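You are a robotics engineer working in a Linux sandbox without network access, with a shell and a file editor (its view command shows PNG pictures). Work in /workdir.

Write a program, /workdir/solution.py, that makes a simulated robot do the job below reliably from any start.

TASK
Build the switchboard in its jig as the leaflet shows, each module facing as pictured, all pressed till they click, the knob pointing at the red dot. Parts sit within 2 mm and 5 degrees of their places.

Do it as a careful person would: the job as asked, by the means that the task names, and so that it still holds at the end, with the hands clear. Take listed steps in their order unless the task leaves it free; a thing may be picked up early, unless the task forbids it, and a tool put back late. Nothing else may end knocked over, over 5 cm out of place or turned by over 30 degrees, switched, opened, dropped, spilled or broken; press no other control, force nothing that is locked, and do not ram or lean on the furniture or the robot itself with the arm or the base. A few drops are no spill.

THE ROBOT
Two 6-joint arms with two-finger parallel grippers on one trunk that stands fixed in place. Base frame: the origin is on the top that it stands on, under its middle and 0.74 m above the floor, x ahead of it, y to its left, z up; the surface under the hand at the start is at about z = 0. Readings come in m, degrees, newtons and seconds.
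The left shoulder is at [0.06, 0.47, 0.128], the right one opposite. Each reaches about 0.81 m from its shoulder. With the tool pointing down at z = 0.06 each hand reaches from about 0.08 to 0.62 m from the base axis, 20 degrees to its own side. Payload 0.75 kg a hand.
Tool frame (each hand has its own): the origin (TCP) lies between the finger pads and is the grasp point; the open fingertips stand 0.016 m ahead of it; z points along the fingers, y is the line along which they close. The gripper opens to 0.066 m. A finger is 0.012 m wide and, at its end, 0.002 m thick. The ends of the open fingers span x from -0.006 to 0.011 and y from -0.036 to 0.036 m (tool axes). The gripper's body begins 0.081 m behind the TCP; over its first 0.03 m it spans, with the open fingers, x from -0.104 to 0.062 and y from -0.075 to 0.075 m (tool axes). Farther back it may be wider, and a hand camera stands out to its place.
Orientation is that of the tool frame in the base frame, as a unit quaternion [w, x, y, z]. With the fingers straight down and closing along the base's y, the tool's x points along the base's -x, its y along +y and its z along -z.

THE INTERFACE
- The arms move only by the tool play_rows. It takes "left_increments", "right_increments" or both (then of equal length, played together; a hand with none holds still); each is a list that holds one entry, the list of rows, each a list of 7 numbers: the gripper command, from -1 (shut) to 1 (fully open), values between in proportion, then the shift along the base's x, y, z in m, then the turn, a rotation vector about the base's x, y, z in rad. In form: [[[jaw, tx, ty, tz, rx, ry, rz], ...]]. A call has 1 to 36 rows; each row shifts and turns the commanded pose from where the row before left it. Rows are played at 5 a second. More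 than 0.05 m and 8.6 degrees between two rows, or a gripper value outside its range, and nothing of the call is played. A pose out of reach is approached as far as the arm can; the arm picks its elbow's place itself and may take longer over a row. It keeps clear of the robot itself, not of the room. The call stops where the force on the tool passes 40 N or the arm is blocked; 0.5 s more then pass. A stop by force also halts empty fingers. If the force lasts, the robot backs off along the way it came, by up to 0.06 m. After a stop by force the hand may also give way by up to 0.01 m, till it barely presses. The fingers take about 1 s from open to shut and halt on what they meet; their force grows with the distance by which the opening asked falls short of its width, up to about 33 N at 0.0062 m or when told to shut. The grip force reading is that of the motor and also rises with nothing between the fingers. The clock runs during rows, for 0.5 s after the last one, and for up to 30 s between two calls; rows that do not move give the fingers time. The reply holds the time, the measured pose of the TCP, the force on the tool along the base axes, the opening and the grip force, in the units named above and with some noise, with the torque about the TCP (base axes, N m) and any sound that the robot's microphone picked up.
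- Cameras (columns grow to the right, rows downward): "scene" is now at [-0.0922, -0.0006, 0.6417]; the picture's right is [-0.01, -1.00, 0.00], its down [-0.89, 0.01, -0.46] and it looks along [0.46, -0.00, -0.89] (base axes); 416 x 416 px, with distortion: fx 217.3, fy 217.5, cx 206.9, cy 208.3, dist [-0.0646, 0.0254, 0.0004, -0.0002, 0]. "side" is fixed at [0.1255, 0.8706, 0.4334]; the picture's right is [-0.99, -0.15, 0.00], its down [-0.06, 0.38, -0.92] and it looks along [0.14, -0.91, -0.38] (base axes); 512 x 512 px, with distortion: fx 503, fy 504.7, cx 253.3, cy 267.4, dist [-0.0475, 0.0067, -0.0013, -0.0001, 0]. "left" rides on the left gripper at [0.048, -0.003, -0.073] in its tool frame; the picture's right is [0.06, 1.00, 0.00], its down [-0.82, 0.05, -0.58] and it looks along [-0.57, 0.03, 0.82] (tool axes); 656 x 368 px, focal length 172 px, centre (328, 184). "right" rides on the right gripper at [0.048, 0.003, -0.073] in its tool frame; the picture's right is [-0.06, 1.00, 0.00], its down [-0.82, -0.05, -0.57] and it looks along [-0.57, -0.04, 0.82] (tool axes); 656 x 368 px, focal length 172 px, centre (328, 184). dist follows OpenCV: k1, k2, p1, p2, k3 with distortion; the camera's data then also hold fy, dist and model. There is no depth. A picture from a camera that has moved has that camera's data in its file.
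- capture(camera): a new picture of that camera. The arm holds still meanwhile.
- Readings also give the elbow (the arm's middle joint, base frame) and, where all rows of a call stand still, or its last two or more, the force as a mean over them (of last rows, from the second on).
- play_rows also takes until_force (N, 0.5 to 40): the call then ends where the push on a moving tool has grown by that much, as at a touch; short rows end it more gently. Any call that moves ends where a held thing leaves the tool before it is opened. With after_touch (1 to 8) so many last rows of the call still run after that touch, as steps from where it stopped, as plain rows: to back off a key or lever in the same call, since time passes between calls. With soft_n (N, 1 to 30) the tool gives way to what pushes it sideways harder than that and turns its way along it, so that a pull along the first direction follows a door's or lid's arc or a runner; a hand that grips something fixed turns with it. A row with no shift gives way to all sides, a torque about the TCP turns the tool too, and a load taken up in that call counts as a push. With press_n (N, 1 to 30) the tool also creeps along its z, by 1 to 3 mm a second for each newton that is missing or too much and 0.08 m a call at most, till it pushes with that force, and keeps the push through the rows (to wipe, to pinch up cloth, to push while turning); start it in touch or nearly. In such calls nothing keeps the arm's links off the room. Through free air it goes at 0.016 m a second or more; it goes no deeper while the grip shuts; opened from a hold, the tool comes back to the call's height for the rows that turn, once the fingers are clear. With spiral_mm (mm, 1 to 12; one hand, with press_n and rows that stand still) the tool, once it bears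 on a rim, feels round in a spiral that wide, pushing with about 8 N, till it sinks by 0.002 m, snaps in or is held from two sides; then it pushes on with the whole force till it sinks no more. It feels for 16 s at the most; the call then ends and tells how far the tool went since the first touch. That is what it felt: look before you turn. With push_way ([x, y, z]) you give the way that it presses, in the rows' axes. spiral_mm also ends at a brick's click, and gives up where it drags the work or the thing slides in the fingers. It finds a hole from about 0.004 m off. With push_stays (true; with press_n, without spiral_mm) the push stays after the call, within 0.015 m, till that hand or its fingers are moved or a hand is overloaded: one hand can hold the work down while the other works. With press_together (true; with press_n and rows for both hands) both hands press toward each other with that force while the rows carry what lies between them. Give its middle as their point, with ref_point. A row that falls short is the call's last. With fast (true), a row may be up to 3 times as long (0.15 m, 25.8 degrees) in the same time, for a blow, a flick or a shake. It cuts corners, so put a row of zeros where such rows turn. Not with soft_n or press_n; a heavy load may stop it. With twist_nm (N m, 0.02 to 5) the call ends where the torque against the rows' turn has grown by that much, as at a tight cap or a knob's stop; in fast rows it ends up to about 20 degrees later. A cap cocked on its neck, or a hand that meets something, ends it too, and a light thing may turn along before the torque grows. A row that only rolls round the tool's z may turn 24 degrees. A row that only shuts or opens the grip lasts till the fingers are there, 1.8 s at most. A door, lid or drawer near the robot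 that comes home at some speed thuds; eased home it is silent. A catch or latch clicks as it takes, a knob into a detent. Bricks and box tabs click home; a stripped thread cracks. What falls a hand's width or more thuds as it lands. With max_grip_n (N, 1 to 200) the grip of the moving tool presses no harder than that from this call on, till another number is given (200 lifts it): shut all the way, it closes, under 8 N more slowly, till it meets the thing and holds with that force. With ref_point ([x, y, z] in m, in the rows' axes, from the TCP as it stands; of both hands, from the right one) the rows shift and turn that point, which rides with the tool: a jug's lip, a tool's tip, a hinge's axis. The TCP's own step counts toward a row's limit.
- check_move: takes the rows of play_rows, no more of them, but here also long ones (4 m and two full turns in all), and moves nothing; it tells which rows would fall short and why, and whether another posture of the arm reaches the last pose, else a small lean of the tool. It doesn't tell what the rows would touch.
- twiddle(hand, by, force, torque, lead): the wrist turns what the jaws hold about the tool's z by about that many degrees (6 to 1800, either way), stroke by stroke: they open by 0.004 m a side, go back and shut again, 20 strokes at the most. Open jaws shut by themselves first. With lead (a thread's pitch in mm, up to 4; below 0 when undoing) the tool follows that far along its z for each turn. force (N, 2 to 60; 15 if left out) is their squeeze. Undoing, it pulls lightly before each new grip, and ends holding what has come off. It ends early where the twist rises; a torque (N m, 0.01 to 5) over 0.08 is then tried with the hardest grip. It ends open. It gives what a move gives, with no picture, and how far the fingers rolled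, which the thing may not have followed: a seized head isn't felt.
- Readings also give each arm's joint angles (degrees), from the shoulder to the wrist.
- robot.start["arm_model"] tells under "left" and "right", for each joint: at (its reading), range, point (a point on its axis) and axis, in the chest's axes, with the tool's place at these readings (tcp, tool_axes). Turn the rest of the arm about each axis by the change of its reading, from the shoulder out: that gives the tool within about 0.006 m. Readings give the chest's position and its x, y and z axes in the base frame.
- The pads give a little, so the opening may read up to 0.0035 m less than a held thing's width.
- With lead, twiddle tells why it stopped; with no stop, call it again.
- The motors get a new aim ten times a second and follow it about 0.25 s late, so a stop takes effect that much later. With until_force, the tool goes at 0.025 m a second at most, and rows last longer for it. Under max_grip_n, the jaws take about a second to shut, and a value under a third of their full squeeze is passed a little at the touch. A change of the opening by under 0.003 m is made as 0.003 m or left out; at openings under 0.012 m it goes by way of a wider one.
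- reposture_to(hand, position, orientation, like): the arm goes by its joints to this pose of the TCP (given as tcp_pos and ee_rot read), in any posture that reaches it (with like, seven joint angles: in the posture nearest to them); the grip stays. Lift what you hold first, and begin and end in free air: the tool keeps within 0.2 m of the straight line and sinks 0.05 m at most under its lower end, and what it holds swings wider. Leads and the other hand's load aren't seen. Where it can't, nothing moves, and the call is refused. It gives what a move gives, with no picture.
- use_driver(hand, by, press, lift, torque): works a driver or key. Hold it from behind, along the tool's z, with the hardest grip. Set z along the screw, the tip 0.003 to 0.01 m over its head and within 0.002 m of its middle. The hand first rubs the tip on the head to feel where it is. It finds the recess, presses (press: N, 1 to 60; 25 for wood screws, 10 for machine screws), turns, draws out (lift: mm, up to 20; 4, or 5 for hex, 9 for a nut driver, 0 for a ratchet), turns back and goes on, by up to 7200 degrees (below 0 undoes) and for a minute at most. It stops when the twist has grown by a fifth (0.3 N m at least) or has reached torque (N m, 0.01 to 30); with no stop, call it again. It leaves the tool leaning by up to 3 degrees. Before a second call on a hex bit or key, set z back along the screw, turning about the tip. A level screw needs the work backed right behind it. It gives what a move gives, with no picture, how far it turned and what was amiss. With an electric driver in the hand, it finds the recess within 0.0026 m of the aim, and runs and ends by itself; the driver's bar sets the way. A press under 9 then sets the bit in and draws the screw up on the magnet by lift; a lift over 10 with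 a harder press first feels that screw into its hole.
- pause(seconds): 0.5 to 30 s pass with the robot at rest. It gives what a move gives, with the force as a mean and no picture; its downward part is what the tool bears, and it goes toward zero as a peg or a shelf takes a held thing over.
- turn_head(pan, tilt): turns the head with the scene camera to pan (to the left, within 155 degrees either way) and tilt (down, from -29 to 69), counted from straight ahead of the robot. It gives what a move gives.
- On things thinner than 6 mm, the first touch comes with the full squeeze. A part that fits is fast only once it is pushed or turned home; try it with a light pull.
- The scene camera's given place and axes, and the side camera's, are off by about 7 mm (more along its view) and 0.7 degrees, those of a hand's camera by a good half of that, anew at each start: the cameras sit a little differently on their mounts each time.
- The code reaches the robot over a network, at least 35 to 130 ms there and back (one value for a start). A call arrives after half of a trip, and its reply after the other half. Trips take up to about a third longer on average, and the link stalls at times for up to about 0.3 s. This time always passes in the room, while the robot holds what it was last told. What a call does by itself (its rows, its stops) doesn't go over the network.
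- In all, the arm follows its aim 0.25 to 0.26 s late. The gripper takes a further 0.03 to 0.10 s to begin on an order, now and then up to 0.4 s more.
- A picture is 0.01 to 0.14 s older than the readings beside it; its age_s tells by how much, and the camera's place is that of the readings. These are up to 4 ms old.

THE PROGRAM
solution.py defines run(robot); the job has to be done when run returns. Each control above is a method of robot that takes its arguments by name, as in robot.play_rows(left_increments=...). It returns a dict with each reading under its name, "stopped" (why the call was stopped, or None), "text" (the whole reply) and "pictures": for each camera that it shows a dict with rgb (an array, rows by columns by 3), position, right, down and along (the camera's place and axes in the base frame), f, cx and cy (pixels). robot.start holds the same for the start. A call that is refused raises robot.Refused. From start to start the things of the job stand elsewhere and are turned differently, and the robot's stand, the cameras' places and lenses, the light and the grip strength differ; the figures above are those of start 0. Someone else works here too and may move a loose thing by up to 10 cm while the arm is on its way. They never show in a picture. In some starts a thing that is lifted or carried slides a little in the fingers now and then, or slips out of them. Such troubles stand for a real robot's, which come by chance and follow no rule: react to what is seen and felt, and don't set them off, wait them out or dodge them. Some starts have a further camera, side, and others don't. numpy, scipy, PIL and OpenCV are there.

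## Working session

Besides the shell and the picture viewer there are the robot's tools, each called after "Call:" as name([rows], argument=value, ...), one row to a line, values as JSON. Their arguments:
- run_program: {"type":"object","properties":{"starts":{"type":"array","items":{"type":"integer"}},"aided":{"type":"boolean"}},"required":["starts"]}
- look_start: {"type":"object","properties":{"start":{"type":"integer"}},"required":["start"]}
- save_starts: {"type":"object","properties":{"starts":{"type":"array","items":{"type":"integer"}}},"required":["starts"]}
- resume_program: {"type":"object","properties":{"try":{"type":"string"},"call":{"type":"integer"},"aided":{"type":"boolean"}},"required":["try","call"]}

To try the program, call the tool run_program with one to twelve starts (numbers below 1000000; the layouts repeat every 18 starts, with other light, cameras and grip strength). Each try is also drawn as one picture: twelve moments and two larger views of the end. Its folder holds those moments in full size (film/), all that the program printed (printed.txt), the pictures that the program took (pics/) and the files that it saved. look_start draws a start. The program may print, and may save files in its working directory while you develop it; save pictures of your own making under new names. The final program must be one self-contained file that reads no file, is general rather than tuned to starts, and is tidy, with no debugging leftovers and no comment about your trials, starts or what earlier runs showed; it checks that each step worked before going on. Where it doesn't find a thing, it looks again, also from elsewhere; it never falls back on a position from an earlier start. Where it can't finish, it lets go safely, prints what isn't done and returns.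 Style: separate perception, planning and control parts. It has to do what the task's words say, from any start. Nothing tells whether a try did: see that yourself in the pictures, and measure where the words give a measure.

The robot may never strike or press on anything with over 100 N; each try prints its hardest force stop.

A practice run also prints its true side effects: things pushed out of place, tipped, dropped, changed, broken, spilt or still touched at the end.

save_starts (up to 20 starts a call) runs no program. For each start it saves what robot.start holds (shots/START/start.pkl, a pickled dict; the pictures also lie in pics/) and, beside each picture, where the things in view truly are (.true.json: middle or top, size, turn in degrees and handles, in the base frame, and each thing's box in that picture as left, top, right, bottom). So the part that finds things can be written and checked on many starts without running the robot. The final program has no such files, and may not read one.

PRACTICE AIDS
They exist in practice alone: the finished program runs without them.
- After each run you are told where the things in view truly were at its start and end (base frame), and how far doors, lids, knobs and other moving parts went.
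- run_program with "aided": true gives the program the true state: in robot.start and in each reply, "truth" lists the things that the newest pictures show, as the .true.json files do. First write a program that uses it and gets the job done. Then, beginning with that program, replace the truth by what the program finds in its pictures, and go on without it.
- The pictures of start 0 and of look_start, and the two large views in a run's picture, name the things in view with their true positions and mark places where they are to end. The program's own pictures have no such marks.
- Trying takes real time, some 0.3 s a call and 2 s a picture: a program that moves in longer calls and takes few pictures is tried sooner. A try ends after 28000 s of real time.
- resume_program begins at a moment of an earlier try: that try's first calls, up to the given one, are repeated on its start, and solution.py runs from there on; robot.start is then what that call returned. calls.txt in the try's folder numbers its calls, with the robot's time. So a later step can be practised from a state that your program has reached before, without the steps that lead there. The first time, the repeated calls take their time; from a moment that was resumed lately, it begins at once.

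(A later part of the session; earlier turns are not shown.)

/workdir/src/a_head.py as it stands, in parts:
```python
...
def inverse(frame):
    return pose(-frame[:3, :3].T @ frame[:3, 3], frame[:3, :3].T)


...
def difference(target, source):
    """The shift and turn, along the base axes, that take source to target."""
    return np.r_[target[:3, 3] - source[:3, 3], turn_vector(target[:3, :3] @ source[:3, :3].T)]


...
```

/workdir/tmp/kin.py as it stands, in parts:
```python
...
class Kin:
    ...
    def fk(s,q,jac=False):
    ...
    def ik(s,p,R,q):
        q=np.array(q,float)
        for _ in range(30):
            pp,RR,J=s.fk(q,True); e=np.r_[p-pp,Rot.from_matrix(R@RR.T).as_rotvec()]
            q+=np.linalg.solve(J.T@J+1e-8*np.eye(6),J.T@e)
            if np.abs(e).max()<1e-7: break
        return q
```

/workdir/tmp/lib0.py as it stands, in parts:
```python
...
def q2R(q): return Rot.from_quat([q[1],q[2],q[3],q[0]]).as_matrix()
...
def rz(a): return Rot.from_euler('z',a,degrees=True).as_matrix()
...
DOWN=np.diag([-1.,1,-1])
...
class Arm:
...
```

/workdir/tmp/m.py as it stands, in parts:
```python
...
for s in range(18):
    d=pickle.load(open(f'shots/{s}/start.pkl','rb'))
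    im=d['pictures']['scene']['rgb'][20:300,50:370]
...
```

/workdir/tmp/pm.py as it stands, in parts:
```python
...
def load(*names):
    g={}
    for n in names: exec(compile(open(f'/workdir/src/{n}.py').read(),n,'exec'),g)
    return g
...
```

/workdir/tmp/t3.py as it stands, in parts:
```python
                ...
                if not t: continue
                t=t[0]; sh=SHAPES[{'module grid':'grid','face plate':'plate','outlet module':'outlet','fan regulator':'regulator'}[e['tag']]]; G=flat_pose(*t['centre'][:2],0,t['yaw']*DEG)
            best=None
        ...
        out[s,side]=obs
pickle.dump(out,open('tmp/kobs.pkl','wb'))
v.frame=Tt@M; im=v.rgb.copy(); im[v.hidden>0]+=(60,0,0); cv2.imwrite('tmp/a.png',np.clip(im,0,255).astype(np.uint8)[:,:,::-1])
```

View /workdir/tmp/a.png

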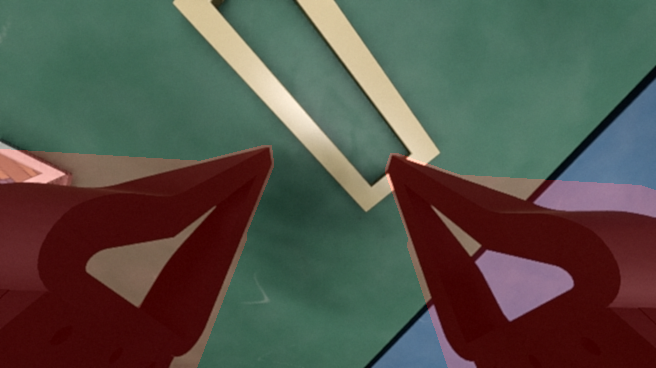

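```bash
cd /workdir; cat > tmp/t4.py <<'E'
import sys,pickle,time; sys.path.insert(0,'tmp')
from pm import *
from kin import Kin
np.set_printoptions(precision=2,suppress=True,linewidth=200)
O=pickle.load(open('tmp/kobs.pkl','rb'))
def basis(K,q,T,which):
    p,R,J=K.fk(q,True); B=[];S=[]
    def add(c,s): B.append(c);S.append(s)
    for i in range(6): add(J[:,i],3*DEG)
    if 'b' in which:
        for a in np.eye(3): add(np.r_[a,0,0,0],.01)
    if 't' in which:
        for a in np.eye(3): add(np.r_[R@a,0,0,0],.01)
    if 'r' in which:
        for a in np.eye(3): add(np.r_[0,0,0,R@a],2*DEG)
    if 'R' in which:
        for a in np.eye(3)[:2]: add(np.r_[np.cross(a,p-K.pt[1]),a],2*DEG)
    if 'g' in which:
        com=p-R[:,2]*0.1
        for i in (1,2,3,4): add(J[:,i]*(J[2,i]-np.cross(J[3:,i],R[:,2]*0.1)[2]),5*DEG)
    if 's' in which:
        for i in range(6): add(J[:,i]*(q[i]-K.q0[i]),.02)
    return np.array(B).T,np.array(S)
for which in ('','b','t','bt','btg','btgr','btgrR','btgs','btgrRs'):
  print('model',which)
  for (s,side),obs in O.items():
    K=Kin(pickle.load(open(f'shots/{s}/start.pkl','rb')),side)
    obs=[o for o in obs if o['ag']>.85]; tags=sorted({o['tag'] for o in obs})
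    A=[];y=[];W=[]
    for o in obs:
        true=o['G']@inverse(o['rel']); d=difference(true,o['T']); B,S=basis(K,o['q'],o['T'],which)
        G=np.zeros((6,3*len(tags))); k=tags.index(o['tag'])*3
        G[0,k]=G[1,k+1]=1; G[:,k+2]=np.r_[np.cross(Z,true[:3,3]-o['G'][:3,3]),Z]
        A.append(np.c_[B,-G]); y.append(d); W.append(np.array([1/.0005]*3+[1/.003]*3)*(1 if o['tag'] in('jig','module grid','face plate') else .2))
    A=np.vstack(A);y=np.concatenate(y);W=np.concatenate(W)
    pri=np.r_[S,np.concatenate([[.007,.007,.015] if t=='jig' else [.0005,.0005,.005] for t in tags])]
    x=np.linalg.solve(A.T@(A*W[:,None]**2)+np.diag(1/pri**2),A.T@(y*W**2)); r=(y-A@x).reshape(-1,6)[[o['tag'] in('jig','module grid','face plate') for o in obs]]
    rms=np.sqrt((r**2).mean(0))
    if which in('b','btg','btgrRs') or (s,side)==(0,'left'): print('  ',s,side,len(obs),(rms[:3]*1000),np.degrees(rms[3:]),'|',np.degrees(x[:6]).round(1),(x[6:12]*1000).round(1) if len(which)>1 else (x[6:9]*1000).round(1),np.degrees(x[12:16]).round(1) if which=='btg' else '')
E
python3 tmp/t4.py
```

```text
model 
   0 left 18 [0.62 0.52 1.32] [0.26 0.19 0.09] | [-1.7  0.1 -0.2  3.6  1.1  4.3] [-0.6  0.9  8.7] 
model b
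   0 right 20 [0.49 0.79 0.52] [0.33 0.18 0.08] | [-0.1  0.  -0.2 -0.6 -2.4  0.7] [-9.6  1.3 -3. ] 
   0 left 18 [0.67 0.46 1.18] [0.24 0.2  0.11] | [-0.9  0.3  0.1  3.6  0.6  4.7] [4.3 4.6 3. ] 
   4 right 19 [0.54 0.63 0.44] [0.23 0.17 0.06] | [-0.7 -0.6  0.4  2.6  1.1  0.1] [ 6.1 -2.6 -5.5] 
   4 left 20 [0.65 0.84 2.33] [0.62 0.24 0.17] | [-0.8 -0.4  0.7  1.9 -2.7 -0.8] [-6.2 -1.2  2.1] 
   9 right 20 [0.48 0.39 0.59] [0.21 0.28 0.08] | [ 0.3  0.4  0.  -1.  -0.1 -2.8] [-0.3  0.  -0.6] 
   9 left 17 [0.71 0.49 0.95] [0.16 0.41 0.1 ] | [-0.4  0.8 -0.1 -0.6 -1.1 -1.9] [-6.1 -1.   2.7] 
model t
   0 left 18 [0.56 0.48 1.28] [0.24 0.19 0.1 ] | [-1.6  0.2 -0.3  3.6  1.1  4.6] [ 0.1  0.8 -0.3] 
model bt
   0 left 18 [0.42 0.44 1.16] [0.22 0.2  0.12] | [-0.8  0.4  0.1  3.6  0.6  4.8] [4.3 4.9 5.3 0.1 0.7 1.9] 
model btg
   0 right 20 [0.3  0.52 0.47] [0.3  0.18 0.09] | [-0.4 -0.  -1.1 -0.6 -2.8  0.4] [-10.5   1.1   2.2   0.1   1.1   3. ] [-0.2 -4.1 -3.8 -1.6]
   0 left 18 [0.44 0.38 0.76] [0.25 0.2  0.1 ] | [-0.7  0.  -2.1  3.6  0.7  4.9] [ 4.1  5.6  5.1 -0.2  0.8  2.7] [-0.4 -8.  -2.8  5.2]
   4 right 19 [0.35 0.21 0.38] [0.22 0.17 0.05] | [-0.6 -0.3 -0.2  2.6  0.8  0.2] [ 6.5 -3.2 -1.9  1.  -0.1  1. ] [-0.2 -2.   0.8  1.5]
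   4 left 20 [0.69 1.05 1.65] [0.47 0.34 0.22] | [-0.5  1.6 -3.5  1.9 -3.3 -0.7] [-8.   1.9  9.3 -0.2  0.3  3.3] [  2.9 -14.1  -4.8   5.1]
   9 right 20 [0.39 0.28 0.62] [0.19 0.28 0.07] | [ 0.4  0.5 -1.8 -1.  -0.1 -2.7] [-1.4 -1.1  2.6 -0.2 -0.5  2. ] [-0.6 -5.5 -0.9 -1.9]
   9 left 17 [0.52 0.32 0.46] [0.22 0.35 0.07] | [-0.1 -0.2 -1.6 -0.6 -1.  -1.7] [-4.6 -0.9  4.7  0.2  0.4  3.7] [-1.4 -5.9 -5.5  0. ]
model btgr
   0 left 18 [0.44 0.38 0.75] [0.21 0.19 0.1 ] | [-0.7 -0.  -2.   3.7  0.7  3.4] [ 4.5  5.5  4.8 -0.2  0.8  2.4] 
model btgrR
   0 left 18 [0.44 0.36 0.71] [0.18 0.21 0.09] | [-0.7 -0.7 -2.   3.6  0.7  3.4] [ 4.2  5.6  3.8 -0.2  0.8  1.6] 
model btgs
   0 left 18 [0.41 0.4  0.74] [0.23 0.2  0.05] | [-1.  -0.5 -1.7  3.6  0.7  4.8] [ 2.9  5.4  3.2 -0.3  0.6  0.8] 
model btgrRs
   0 right 20 [0.29 0.43 0.47] [0.18 0.19 0.05] | [-0.3 -0.7 -0.1 -0.6 -2.8  0.3] [-11.1   0.7   0.6   0.    1.1   1.3] 
   0 left 18 [0.41 0.41 0.66] [0.17 0.21 0.06] | [-1.  -1.5 -1.1  3.7  0.7  3.3] [ 3.1  5.6  1.7 -0.3  0.7 -0.7] 
   4 right 19 [0.32 0.2  0.36] [0.09 0.17 0.05] | [-0.6 -1.2 -0.   2.7  0.7  0.2] [ 5.9 -3.7 -3.   0.9 -0.2 -1. ] 
   4 left 20 [0.58 0.74 1.06] [0.32 0.23 0.1 ] | [-0.6 -3.8  0.5  1.6 -2.4 -0.5] [-7.  -0.1 -1.2 -0.  -0.  -1.1] 
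   9 right 20 [0.42 0.31 0.43] [0.13 0.25 0.08] | [ 0.4 -0.5 -0.4 -0.5 -0.3 -1.9] [-1.6 -2.7  0.4 -0.4 -0.6 -0.4] 
   9 left 17 [0.51 0.36 0.4 ] [0.19 0.31 0.06] | [ 0.1 -0.5 -0.8 -0.5 -0.9 -1.1] [-3.4 -0.9  4.2  0.1  0.4  2.9] 
```

```bash
cd /workdir; cat tmp/lib0.py tmp/kin.py > solution.py; cat >> solution.py <<'E'
def run(robot):
    rec=[]
    for side,sg in (('right',-1),('left',1)):
        A=Arm(robot,side); K=Kin(robot.start,side)
        def go(p,Rt,tag,**k):
            r=A.go(p,Rt,quiet=True,**k); A.p=np.array(p,float); A.R=Rt
            rec.append((side,tag,A.p.copy(),A.R.copy(),{k:v for k,v in r.items() if k!='pictures'})); return r
        for p in ([0.2,sg*0.3,0.1],[0.32,sg*0.15,0.1],[0.32,sg*0.0,0.1]):
            Rt=rz(-sg*90)@DOWN; q=K.ik(np.array(p),Rt,np.radians([55,20,80,0,75,-35]))
            for k,d in enumerate((-2,2,-2,2)):
                go(*K.fk(q+np.radians(d)*np.array([1,1,-1,1,1,1])),'move',hold=0)
                go(A.p,A.R,'wait',hold=0); go(A.p,A.R,'wait2',hold=3)
        go([0.25,sg*0.33,0.15],DOWN,'x')
        if side=='left':
            p=np.array([0.36,0.15,0.1]); go(p,DOWN,'x',jaw=-1,hold=5)
            for z in (0.04,0.02,0.01,0,-0.01,-0.02,-0.04,-0.06,-0.04,-0.02,0,0.02,0.05):
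                r=go([0.36,0.15,z],DOWN,'press',hold=3,step=0.005); print(z,r['left_tcp_pos'],r['left_force'],r['left_wrist_torque'],r['stopped'])
                if r['stopped']: break
            def rows(n,dz,**k):
                r=robot.play_rows(left_increments=[[[-1,0,0,dz,0,0,0]]*n],**k)
                print(k,n*dz,r['clock'],r['left_tcp_pos'],r['left_force'],r['stopped'],[l for l in r['text'].split('\n') if not l.startswith(('left_','right_','clock','chest','head','left joints','right joints'))])
            rows(20,-0.004,until_force=6); rows(3,0); rows(5,0,press_n=10); rows(5,0); rows(10,0,press_n=25); rows(5,0); rows(5,0,press_n=12,spiral_mm=3); rows(3,0); rows(5,0.004); rows(5,0.004)
    pickle.dump(rec,open('rec.pkl','wb'))
E
cat > tmp/an.py <<'E'
import pickle,sys,glob; sys.path.insert(0,'tmp')
from kin import *; from lib0 import q2R
np.set_printoptions(precision=2,suppress=True,linewidth=200)
for f in sorted(glob.glob('runs/006_*/rec.pkl')):
    s=int(f.split('start')[1].split('/')[0]); st=pickle.load(open(f'shots/{s}/start.pkl','rb')); rec=pickle.load(open(f,'rb'))
    for side in ('right','left'):
        K=Kin(st,side); E={}
        for sd,tag,p,R,r in rec:
            if sd!=side: continue
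            qr=np.radians(r[side+'_joint angles'])[[0,1,3,4,5,6]]
            qm=K.ik(np.array(r[side+'_tcp_pos']),q2R(r[side+'_ee_rot']),qr); qc=K.ik(p,R,qr)
            E.setdefault(tag,[]).append(np.degrees(qc-qm))
        for i in range(3):
            o=[]
            for tag in ('move','wait','wait2'):
                e=np.array(E[tag][4*i:4*i+4]); o.append(np.abs((e[1]+e[3])/2-e[2])/2)
            print(s,side,i,'d',*o,'sag',((e[1]+e[3])/2+e[2])/2)
E
```

```text
(no output)
```

Call:
run_program(starts=[0,7])

```text
start 0: the program ran to its end; ended at 132 s after 90 calls; force stops 1, the hardest at 43 N; side effects: none; picture: runs/006_start0/film.png
truly, at the start (base frame, m): module grid middle [0.228, 0.243, 0.005], turned 94.0 degrees; pilot light middle [0.222, -0.102, 0.011], turned -67.0 degrees; rocker switch middle [0.31, -0.195, 0.011], turned -166.0 degrees; rocker switch middle [0.371, -0.369, 0.011], turned -105.0 degrees; rocker switch middle [0.471, -0.175, 0.011], turned -147.0 degrees; fan regulator middle [0.13, -0.191, 0.019], turned 57.0 degrees; outlet module middle [0.192, -0.292, 0.015], turned 153.0 degrees; regulator knob middle [0.404, -0.283, 0.007], turned -153.0 degrees; face plate middle [0.48, 0.301, 0.005], turned -120.0 degrees; switchboard leaflet middle [0.633, -0.078, 0.133], turned -95.0 degrees
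truly, at the end (base frame, m): module grid middle [0.228, 0.243, 0.005], turned 94.0 degrees; pilot light middle [0.222, -0.102, 0.011], turned -67.0 degrees; rocker switch middle [0.31, -0.195, 0.011], turned -166.0 degrees; rocker switch middle [0.371, -0.369, 0.011], turned -105.0 degrees; rocker switch middle [0.471, -0.175, 0.011], turned -147.0 degrees; fan regulator middle [0.13, -0.191, 0.019], turned 57.0 degrees; outlet module middle [0.192, -0.292, 0.015], turned 153.0 degrees; regulator knob middle [0.404, -0.283, 0.007], turned -153.0 degrees; face plate middle [0.48, 0.301, 0.005], turned -120.0 degrees; switchboard leaflet middle [0.633, -0.078, 0.133], turned -95.0 degrees
0.04 [0.3595, 0.152, 0.0479] [1.5, -0.8, 1.9] [0.12, 0.09, 0.01] None
0.02 [0.3594, 0.1522, 0.0274] [0.4, 0.4, 3.0] [0.08, 0.13, -0.06] None
0.01 [0.3592, 0.1525, 0.0175] [0.4, -0.9, 2.7] [0.11, 0.09, 0.01] None
0 [0.3593, 0.152, 0.0145] [-3.1, 5.1, 21.3] [0.26, 0.18, 0.04] None
-0.01 [0.3592, 0.151, 0.015] [0.4, -1.0, 0.4] [-0.03, 0.04, 0.02] stopped in row 4 (left hand): the force on the tool passed its limit at 43 N (the readings are from after the stop); the commanded pose is now the measured one
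{'until_force': 6} -0.08 105.0 [0.3591, 0.1511, 0.015] [0.5, 0.6, 2.4] stopped in row 3 (left hand): the force on the tool changed by as much as was asked; the commanded pose now lies on the row's line, as far along as the tool got ['stops so far: 1, the hardest at 43 N', "stopped in row 3 (left hand): the force on the tool changed by as much as was asked; the commanded pose now lies on the row's line, as far along as the tool got"]
{} 0 106.2 [0.3591, 0.1511, 0.015] [-0.5, 0.0, -0.7] None ['stops so far: 1, the hardest at 43 N']
{'press_n': 10} 0 107.8 [0.3592, 0.1507, 0.0149] [-6.2, 6.2, 14.6] None ['stops so far: 1, the hardest at 43 N']
{} 0 109.5 [0.3592, 0.1507, 0.0149] [-6.6, 6.5, 12.0] None ['stops so far: 1, the hardest at 43 N']
{'press_n': 25} 0 112.1 [0.3594, 0.1505, 0.0146] [-10.1, 9.6, 24.3] None ['stops so far: 1, the hardest at 43 N']
{} 0 113.7 [0.3594, 0.1505, 0.0146] [-9.7, 9.4, 23.9] None ['stops so far: 1, the hardest at 43 N']
{'press_n': 12, 'spiral_mm': 3} 0 127.3 [0.3538, 0.1557, 0.0148] [3.6, -1.1, 8.3] None ['the left tool went since the first touch: [-0.0056, 0.0056, 0.0]', 'stops so far: 1, the hardest at 43 N']
{} 0 128.5 [0.3538, 0.1557, 0.0147] [4.5, -1.3, 12.0] None ['stops so far: 1, the hardest at 43 N']
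{} 0.02 130.1 [0.3447, 0.1614, 0.0153] [-0.7, 1.2, -2.6] None ['stops so far: 1, the hardest at 43 N']
{} 0.02 131.7 [0.3442, 0.1618, 0.0304] [0.2, -0.5, -4.1] None ['stops so far: 1, the hardest at 43 N']

start 7: the program ran to its end; ended at 128 s after 90 calls; force stops 1, the hardest at 42 N; side effects: none; picture: runs/006_start7/film.png
truly, at the start (base frame, m): module grid middle [0.17, 0.204, 0.005], turned -129.0 degrees; pilot light middle [0.377, -0.432, 0.011], turned -154.0 degrees; rocker switch middle [0.174, -0.065, 0.011], turned 14.0 degrees; rocker switch middle [0.008, -0.333, 0.011], turned -99.0 degrees; rocker switch middle [0.2, -0.181, 0.011], turned 111.0 degrees; fan regulator middle [0.212, -0.355, 0.019], turned -54.0 degrees; outlet module middle [0.31, -0.34, 0.015], turned 9.0 degrees; regulator knob middle [0.378, -0.188, 0.007], turned 84.0 degrees; face plate middle [0.47, 0.24, 0.005], turned -54.0 degrees; switchboard leaflet middle [0.586, -0.166, 0.133], turned -93.0 degrees
truly, at the end (base frame, m): module grid middle [0.17, 0.204, 0.005], turned -129.0 degrees; pilot light middle [0.377, -0.432, 0.011], turned -154.0 degrees; rocker switch middle [0.174, -0.065, 0.011], turned 14.0 degrees; rocker switch middle [0.008, -0.333, 0.011], turned -99.0 degrees; rocker switch middle [0.2, -0.181, 0.011], turned 111.0 degrees; fan regulator middle [0.212, -0.355, 0.019], turned -54.0 degrees; outlet module middle [0.31, -0.34, 0.015], turned 9.0 degrees; regulator knob middle [0.378, -0.188, 0.007], turned 84.0 degrees; face plate middle [0.47, 0.24, 0.005], turned -54.0 degrees; switchboard leaflet middle [0.586, -0.166, 0.133], turned -93.0 degrees
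0.04 [0.3589, 0.1508, 0.0481] [0.4, 0.4, 0.9] [0.06, 0.1, -0.02] None
0.02 [0.358, 0.1509, 0.028] [-0.7, -0.2, 1.9] [0.06, 0.09, 0.05] None
0.01 [0.3582, 0.1505, 0.0179] [-0.6, 0.0, 2.0] [0.08, 0.12, 0.01] None
0 [0.3583, 0.1506, 0.0159] [-4.3, 5.8, 22.1] [0.25, 0.25, 0.04] None
-0.01 [0.3591, 0.1487, 0.0159] [0.7, -1.1, 0.5] [-0.16, -0.07, 0.02] stopped in row 5 (left hand): the force on the tool passed its limit at 42 N (the readings are from after the stop); the commanded pose is now the measured one
{'until_force': 6} -0.08 99.0 [0.3582, 0.1496, 0.0159] [-1.4, 2.8, 0.1] stopped in row 3 (left hand): the force on the tool changed by as much as was asked; the commanded pose now lies on the row's line, as far along as the tool got ['stops so far: 1, the hardest at 42 N', "stopped in row 3 (left hand): the force on the tool changed by as much as was asked; the commanded pose now lies on the row's line, as far along as the tool got"]
{} 0 100.1 [0.3582, 0.1496, 0.016] [0.2, -0.7, -1.1] None ['stops so far: 1, the hardest at 42 N']
{'press_n': 10} 0 101.6 [0.3597, 0.1475, 0.0159] [-5.1, 4.4, 20.5] None ['stops so far: 1, the hardest at 42 N']
{} 0 103.2 [0.3597, 0.1475, 0.0159] [-5.4, 3.7, 21.3] None ['stops so far: 1, the hardest at 42 N']
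{'press_n': 25} 0 105.7 [0.3597, 0.1474, 0.0159] [-7.5, 7.2, 26.1] None ['stops so far: 1, the hardest at 42 N']
{} 0 107.3 [0.3597, 0.1474, 0.0159] [-7.2, 7.0, 24.7] None ['stops so far: 1, the hardest at 42 N']
{'press_n': 12, 'spiral_mm': 3} 0 124.0 [0.3558, 0.1513, 0.016] [-5.6, 8.4, 9.0] None ['the left tool went since the first touch: [-0.0039, 0.0041, 0.0]', 'stops so far: 1, the hardest at 42 N']
{} 0 125.1 [0.3559, 0.1512, 0.016] [-4.0, 7.2, 9.4] None ['stops so far: 1, the hardest at 42 N']
{} 0.02 126.7 [0.3542, 0.1531, 0.0195] [-2.0, 2.1, -2.1] None ['stops so far: 1, the hardest at 42 N']
{} 0.02 128.2 [0.3533, 0.1535, 0.0342] [1.5, 0.3, -2.3] None ['stops so far: 1, the hardest at 42 N']
```

```bash
cd /workdir; python3 tmp/an.py; cat runs/006_start0/printed.txt
```

```text
0 right 0 d [0.21 0.75 0.68 0.33 0.44 0.06] [0.03 0.52 0.44 0.2  0.15 0.11] [0.05 0.53 0.39 0.21 0.15 0.11] sag [ 0.92  0.22  0.57 -1.24 -1.71  1.27]
0 right 1 d [0.19 1.04 0.64 0.22 0.51 0.23] [0.1  0.97 0.52 0.22 0.43 0.15] [0.1  0.94 0.46 0.19 0.4  0.16] sag [ 0.42 -0.53  0.3  -0.98 -1.27  0.82]
0 right 2 d [1.73 1.47 0.82 0.73 0.45 0.8 ] [1.73 1.38 0.69 0.6  0.36 1.  ] [1.7  1.34 0.67 0.62 0.37 1.09] sag [ 2.74  0.29 -0.07 -0.6  -0.89 -0.11]
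0 left 0 d [0.27 0.9  0.66 0.34 0.61 0.14] [0.17 0.66 0.43 0.22 0.34 0.08] [0.14 0.64 0.38 0.22 0.34 0.06] sag [ 1.02  0.36  1.09 -1.13 -2.41  1.54]
0 left 1 d [0.12 1.29 0.72 0.3  0.45 0.09] [0.02 1.23 0.65 0.23 0.42 0.03] [0.02 1.2  0.6  0.2  0.41 0.02] sag [ 0.56 -0.58  0.6  -1.21 -1.5   1.  ]
0 left 2 d [0.14 1.34 0.58 0.3  0.39 0.13] [0.11 1.23 0.42 0.22 0.27 0.12] [0.09 1.19 0.39 0.22 0.28 0.1 ] sag [ 0.43 -0.95  0.39 -1.14 -1.09  0.39]
7 right 0 d [0.26 0.95 0.75 0.42 0.39 0.02] [0.   0.8  0.56 0.31 0.25 0.09] [0.04 0.82 0.53 0.29 0.26 0.14] sag [ 0.67  0.15  0.71 -1.05 -1.76  1.09]
7 right 1 d [0.11 1.07 0.7  0.4  0.53 0.04] [0.07 0.98 0.6  0.33 0.47 0.02] [0.02 0.96 0.54 0.33 0.43 0.03] sag [ 0.62 -0.8   0.31 -1.21 -1.14  0.89]
7 right 2 d [1.81 1.61 0.71 0.69 0.2  0.62] [1.76 1.48 0.49 0.66 0.03 0.81] [1.73 1.41 0.39 0.66 0.   0.86] sag [ 2.47 -0.5   0.25 -0.58 -1.03  0.22]
7 left 0 d [0.31 0.77 0.56 0.37 0.43 0.01] [0.2  0.59 0.35 0.17 0.25 0.1 ] [0.21 0.58 0.29 0.14 0.24 0.08] sag [ 0.78  0.42  0.59 -1.2  -1.94  1.34]
7 left 1 d [0.07 1.19 0.58 0.32 0.33 0.06] [0.04 1.13 0.53 0.15 0.27 0.07] [0.03 1.1  0.49 0.15 0.25 0.08] sag [ 0.53 -0.69  0.81 -1.14 -1.75  0.82]
7 left 2 d [0.17 1.52 0.92 0.12 0.66 0.14] [0.13 1.42 0.76 0.09 0.52 0.1 ] [0.11 1.37 0.68 0.11 0.46 0.08] sag [ 0.32 -1.4   1.09 -1.13 -1.31  0.39]
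0.04 [0.3595, 0.152, 0.0479] [1.5, -0.8, 1.9] [0.12, 0.09, 0.01] None
0.02 [0.3594, 0.1522, 0.0274] [0.4, 0.4, 3.0] [0.08, 0.13, -0.06] None
0.01 [0.3592, 0.1525, 0.0175] [0.4, -0.9, 2.7] [0.11, 0.09, 0.01] None
0 [0.3593, 0.152, 0.0145] [-3.1, 5.1, 21.3] [0.26, 0.18, 0.04] None
-0.01 [0.3592, 0.151, 0.015] [0.4, -1.0, 0.4] [-0.03, 0.04, 0.02] stopped in row 4 (left hand): the force on the tool passed its limit at 43 N (the readings are from after the stop); the commanded pose is now the measured one
{'until_force': 6} -0.08 105.0 [0.3591, 0.1511, 0.015] [0.5, 0.6, 2.4] stopped in row 3 (left hand): the force on the tool changed by as much as was asked; the commanded pose now lies on the row's line, as far along as the tool got ['stops so far: 1, the hardest at 43 N', "stopped in row 3 (left hand): the force on the tool changed by as much as was asked; the commanded pose now lies on the row's line, as far along as the tool got"]
{} 0 106.2 [0.3591, 0.1511, 0.015] [-0.5, 0.0, -0.7] None ['stops so far: 1, the hardest at 43 N']
{'press_n': 10} 0 107.8 [0.3592, 0.1507, 0.0149] [-6.2, 6.2, 14.6] None ['stops so far: 1, the hardest at 43 N']
{} 0 109.5 [0.3592, 0.1507, 0.0149] [-6.6, 6.5, 12.0] None ['stops so far: 1, the hardest at 43 N']
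{'press_n': 25} 0 112.1 [0.3594, 0.1505, 0.0146] [-10.1, 9.6, 24.3] None ['stops so far: 1, the hardest at 43 N']
{} 0 113.7 [0.3594, 0.1505, 0.0146] [-9.7, 9.4, 23.9] None ['stops so far: 1, the hardest at 43 N']
{'press_n': 12, 'spiral_mm': 3} 0 127.3 [0.3538, 0.1557, 0.0148] [3.6, -1.1, 8.3] None ['the left tool went since the first touch: [-0.0056, 0.0056, 0.0]', 'stops so far: 1, the hardest at 43 N']
{} 0 128.5 [0.3538, 0.1557, 0.0147] [4.5, -1.3, 12.0] None ['stops so far: 1, the hardest at 43 N']
{} 0.02 130.1 [0.3447, 0.1614, 0.0153] [-0.7, 1.2, -2.6] None ['stops so far: 1, the hardest at 43 N']
{} 0.02 131.7 [0.3442, 0.1618, 0.0304] [0.2, -0.5, -4.1] None ['stops so far: 1, the hardest at 43 N']
```

```bash
cd /workdir; ls; ls src tmp runs; cat src/a_head.py; cat src/b_shape.py
```

```text
d3
d5
d5_0
d5_4
d5_9
pics
runs
shots
solution.py
src
start0
tmp
runs:
002_start0
003_start0
004_start0
005_start0
005_start4
005_start9
006_start0
006_start7

src:
a_head.py
b_shape.py
c_parts.py
d_vision.py

tmp:
P.pkl
a.png
an.py
b.png
dump.py
kin.py
kobs.pkl
lib0.py
m.py
m0.png
m1.png
m2.png
mont.py
pm.py
t1.py
t2.py
t3.py
t4.py
zoom.py
"""Builds the switchboard in its jig with two soft arms and their hand cameras."""
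import cv2
import numpy as np
from scipy.spatial.transform import Rotation

MM = 1e-3
DEG = np.pi / 180
X, Y, Z = np.eye(3)


# ======================================================================================
# Geometry: poses are 4 x 4 matrices, lengths metres, angles radians
# ======================================================================================

def turn(vector):
    """The rotation matrix of a rotation vector."""
    return cv2.Rodrigues(np.asarray(vector, float))[0]


def turn_vector(matrix):
    """The rotation vector of a rotation matrix."""
    return Rotation.from_matrix(matrix).as_rotvec()


def pose(position=(0, 0, 0), rotation=None):
    result = np.eye(4)
    result[:3, 3] = position
    if rotation is not None:
        result[:3, :3] = rotation
    return result


def flat_pose(x, y, z, yaw):
    return pose((x, y, z), turn(Z * yaw))


def inverse(frame):
    return pose(-frame[:3, :3].T @ frame[:3, 3], frame[:3, :3].T)


def carry(frame, points):
    return np.asarray(points) @ frame[:3, :3].T + frame[:3, 3]


def difference(target, source):
    """The shift and turn, along the base axes, that take source to target."""
    return np.r_[target[:3, 3] - source[:3, 3], turn_vector(target[:3, :3] @ source[:3, :3].T)]


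def moved(frame, step):
    """The frame after a shift and a turn about its own origin, both along the base axes."""
    return pose(frame[:3, 3] + step[:3], turn(step[3:]) @ frame[:3, :3])


def shifted(frame, shift):
    return pose(frame[:3, 3] + shift, frame[:3, :3])


def yaw_of(frame):
    """The heading of a thing, taken from its y axis, which is level in every resting pose."""
    return np.arctan2(-frame[0, 1], frame[1, 1])


def wrap(angle, period=2 * np.pi):
    return (angle + period / 2) % period - period / 2


def unit(vectors):
    vectors = np.asarray(vectors, float)
    return vectors / np.maximum(np.linalg.norm(vectors, axis=-1, keepdims=True), 1e-12)


def length(vector):
    return float(np.linalg.norm(vector))
# ======================================================================================
# Shapes: things are sets of painted convex prisms
# ======================================================================================

PAINTS = {
    "table": (58, 100, 80), "white": (185, 190, 186), "dark": (40, 42, 48), "red": (135, 35, 35),
    "grey": (108, 116, 126), "cream": (200, 192, 150), "wood": (140, 108, 62),
    "blue": (42, 68, 120), "finger": (12, 13, 13),
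}
PAINT_INDEX = {name: index for index, name in enumerate(PAINTS)}
PAINT_COLOURS = np.array(list(PAINTS.values()), float)


class Prism:
    """A convex solid between two outlines (anticlockwise, in mm) at heights zs, with round edges."""

    def __init__(self, lower, upper, zs, paint, fillet=0.0, frame=np.eye(4)):
        count = len(lower)
        rings = [np.c_[outline, np.full(count, z)] for outline, z in zip((lower, upper), zs)]
        self.corners = carry(frame, np.vstack(rings) * MM)
        self.paint = PAINT_INDEX[paint]
        self.fillet = fillet * MM
        sides = [(i, (i + 1) % count) for i in range(count)]
        self.faces = [[i, j, j + count, i + count] for i, j in sides]
        self.faces += [list(range(count))[::-1], list(range(count, 2 * count))]
        first = self.corners[[face[:3] for face in self.faces]]
        self.normals = unit(np.cross(first[:, 1] - first[:, 0], first[:, 2] - first[:, 1]))
        self.offsets = np.sum(self.normals * first[:, 0], axis=1)
        self.edges = []
        for i, j in sides:
            self.edges += [(i, j, i, count), (i + count, j + count, i, count + 1), (j, j + count, i, j)]


def rectangle(xs, ys):
    (x0, x1), (y0, y1) = sorted(xs), sorted(ys)
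    return [(x0, y0), (x1, y0), (x1, y1), (x0, y1)]


def box(xs, ys, zs, paint, fillet=0.0, frame=np.eye(4)):
    return Prism(rectangle(xs, ys), rectangle(xs, ys), zs, paint, fillet, frame)


def disc(centre, diameter, zs, paint, sides=10, fillet=0.0):
    angles = np.arange(sides) * 2 * np.pi / sides
    radius = diameter / 2 / np.cos(np.pi / sides)
    outline = np.c_[np.cos(angles), np.sin(angles)] * radius + centre
    return Prism(outline, outline, zs, paint, fillet)


def span(size):
    return -size / 2, size / 2


class Shape:
    """Prisms joined into one rigid thing, with points sampled along all their edges."""

    def __init__(self, prisms, spacing=2.0):
        self.prisms = prisms
        self.normals = np.vstack([prism.normals for prism in prisms])
        self.offsets = np.concatenate([prism.offsets for prism in prisms])
        self.first_face = np.cumsum([0] + [len(prism.normals) for prism in prisms])[:-1]
        self.face_paint = np.concatenate([np.full(len(p.normals), p.paint) for p in prisms])
        self.corners = np.vstack([prism.corners for prism in prisms])
        self.centre = (self.corners.min(0) + self.corners.max(0)) / 2
        self.radius = np.linalg.norm(self.corners - self.centre, axis=1).max()
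        samples = []
        for prism in prisms:
            for i, j, left, right in prism.edges:
                edge = prism.corners[j] - prism.corners[i]
                if length(edge) < 0.4 * MM:
                    continue
                count = max(1, round(length(edge) / (spacing * MM)))
                for share in (np.arange(count) + 0.5) / count:
                    samples.append(np.r_[prism.corners[i] + share * edge, unit(edge),
                                         prism.normals[left], prism.normals[right], prism.fillet])
        self.points, self.tangents, self.left, self.right, self.fillets = np.split(
            np.array(samples), [3, 6, 9, 12], axis=1)

    def keep_edges(self, wanted):
        self.points, self.tangents, self.left, self.right, self.fillets = (
            column[wanted] for column in (self.points, self.tangents, self.left, self.right, self.fillets))

    def cast(self, origin, rays):
        """For unit rays from one origin: the distance to the shape (inf: a miss), the face hit."""
        distance, face = np.full(len(rays), np.inf), np.zeros(len(rays), int)
        towards = self.centre - origin
        near = np.flatnonzero(towards @ towards - (rays @ towards) ** 2 < self.radius ** 2)
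        if len(near) == 0:
            return distance, face
        slope = rays[near] @ self.normals.T
        slope[np.abs(slope) < 1e-12] = 1e-12
        reach = (self.offsets - self.normals @ origin) / slope
        entering = np.where(slope < 0, reach, -np.inf)
        enter = np.maximum.reduceat(entering, self.first_face, axis=1)
        leave = np.minimum.reduceat(np.where(slope > 0, reach, np.inf), self.first_face, axis=1)
        distance[near] = np.where((enter < leave) & (enter > 0), enter, np.inf).min(axis=1)
        face[near] = np.argmax(entering == distance[near, None], axis=1)
        return distance, face

    def edge_points(self, eye):
        """Where the edge samples appear from the eye, allowing for the rounding; which face it."""
        sight = eye - self.points
        left_seen = np.sum(self.left * sight, axis=1) > 0
        right_seen = np.sum(self.right * sight, axis=1) > 0
        outward = unit(self.left + self.right)
        grazing = unit(np.cross(self.tangents, sight))
        grazing *= np.sign(np.sum(grazing * outward, axis=1, keepdims=True))
        bulge = np.where((left_seen & right_seen)[:, None], outward, grazing)
        inset = outward / np.sum(outward * self.left, axis=1, keepdims=True)
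        return self.points + self.fillets * (bulge - inset), left_seen | right_seen
```

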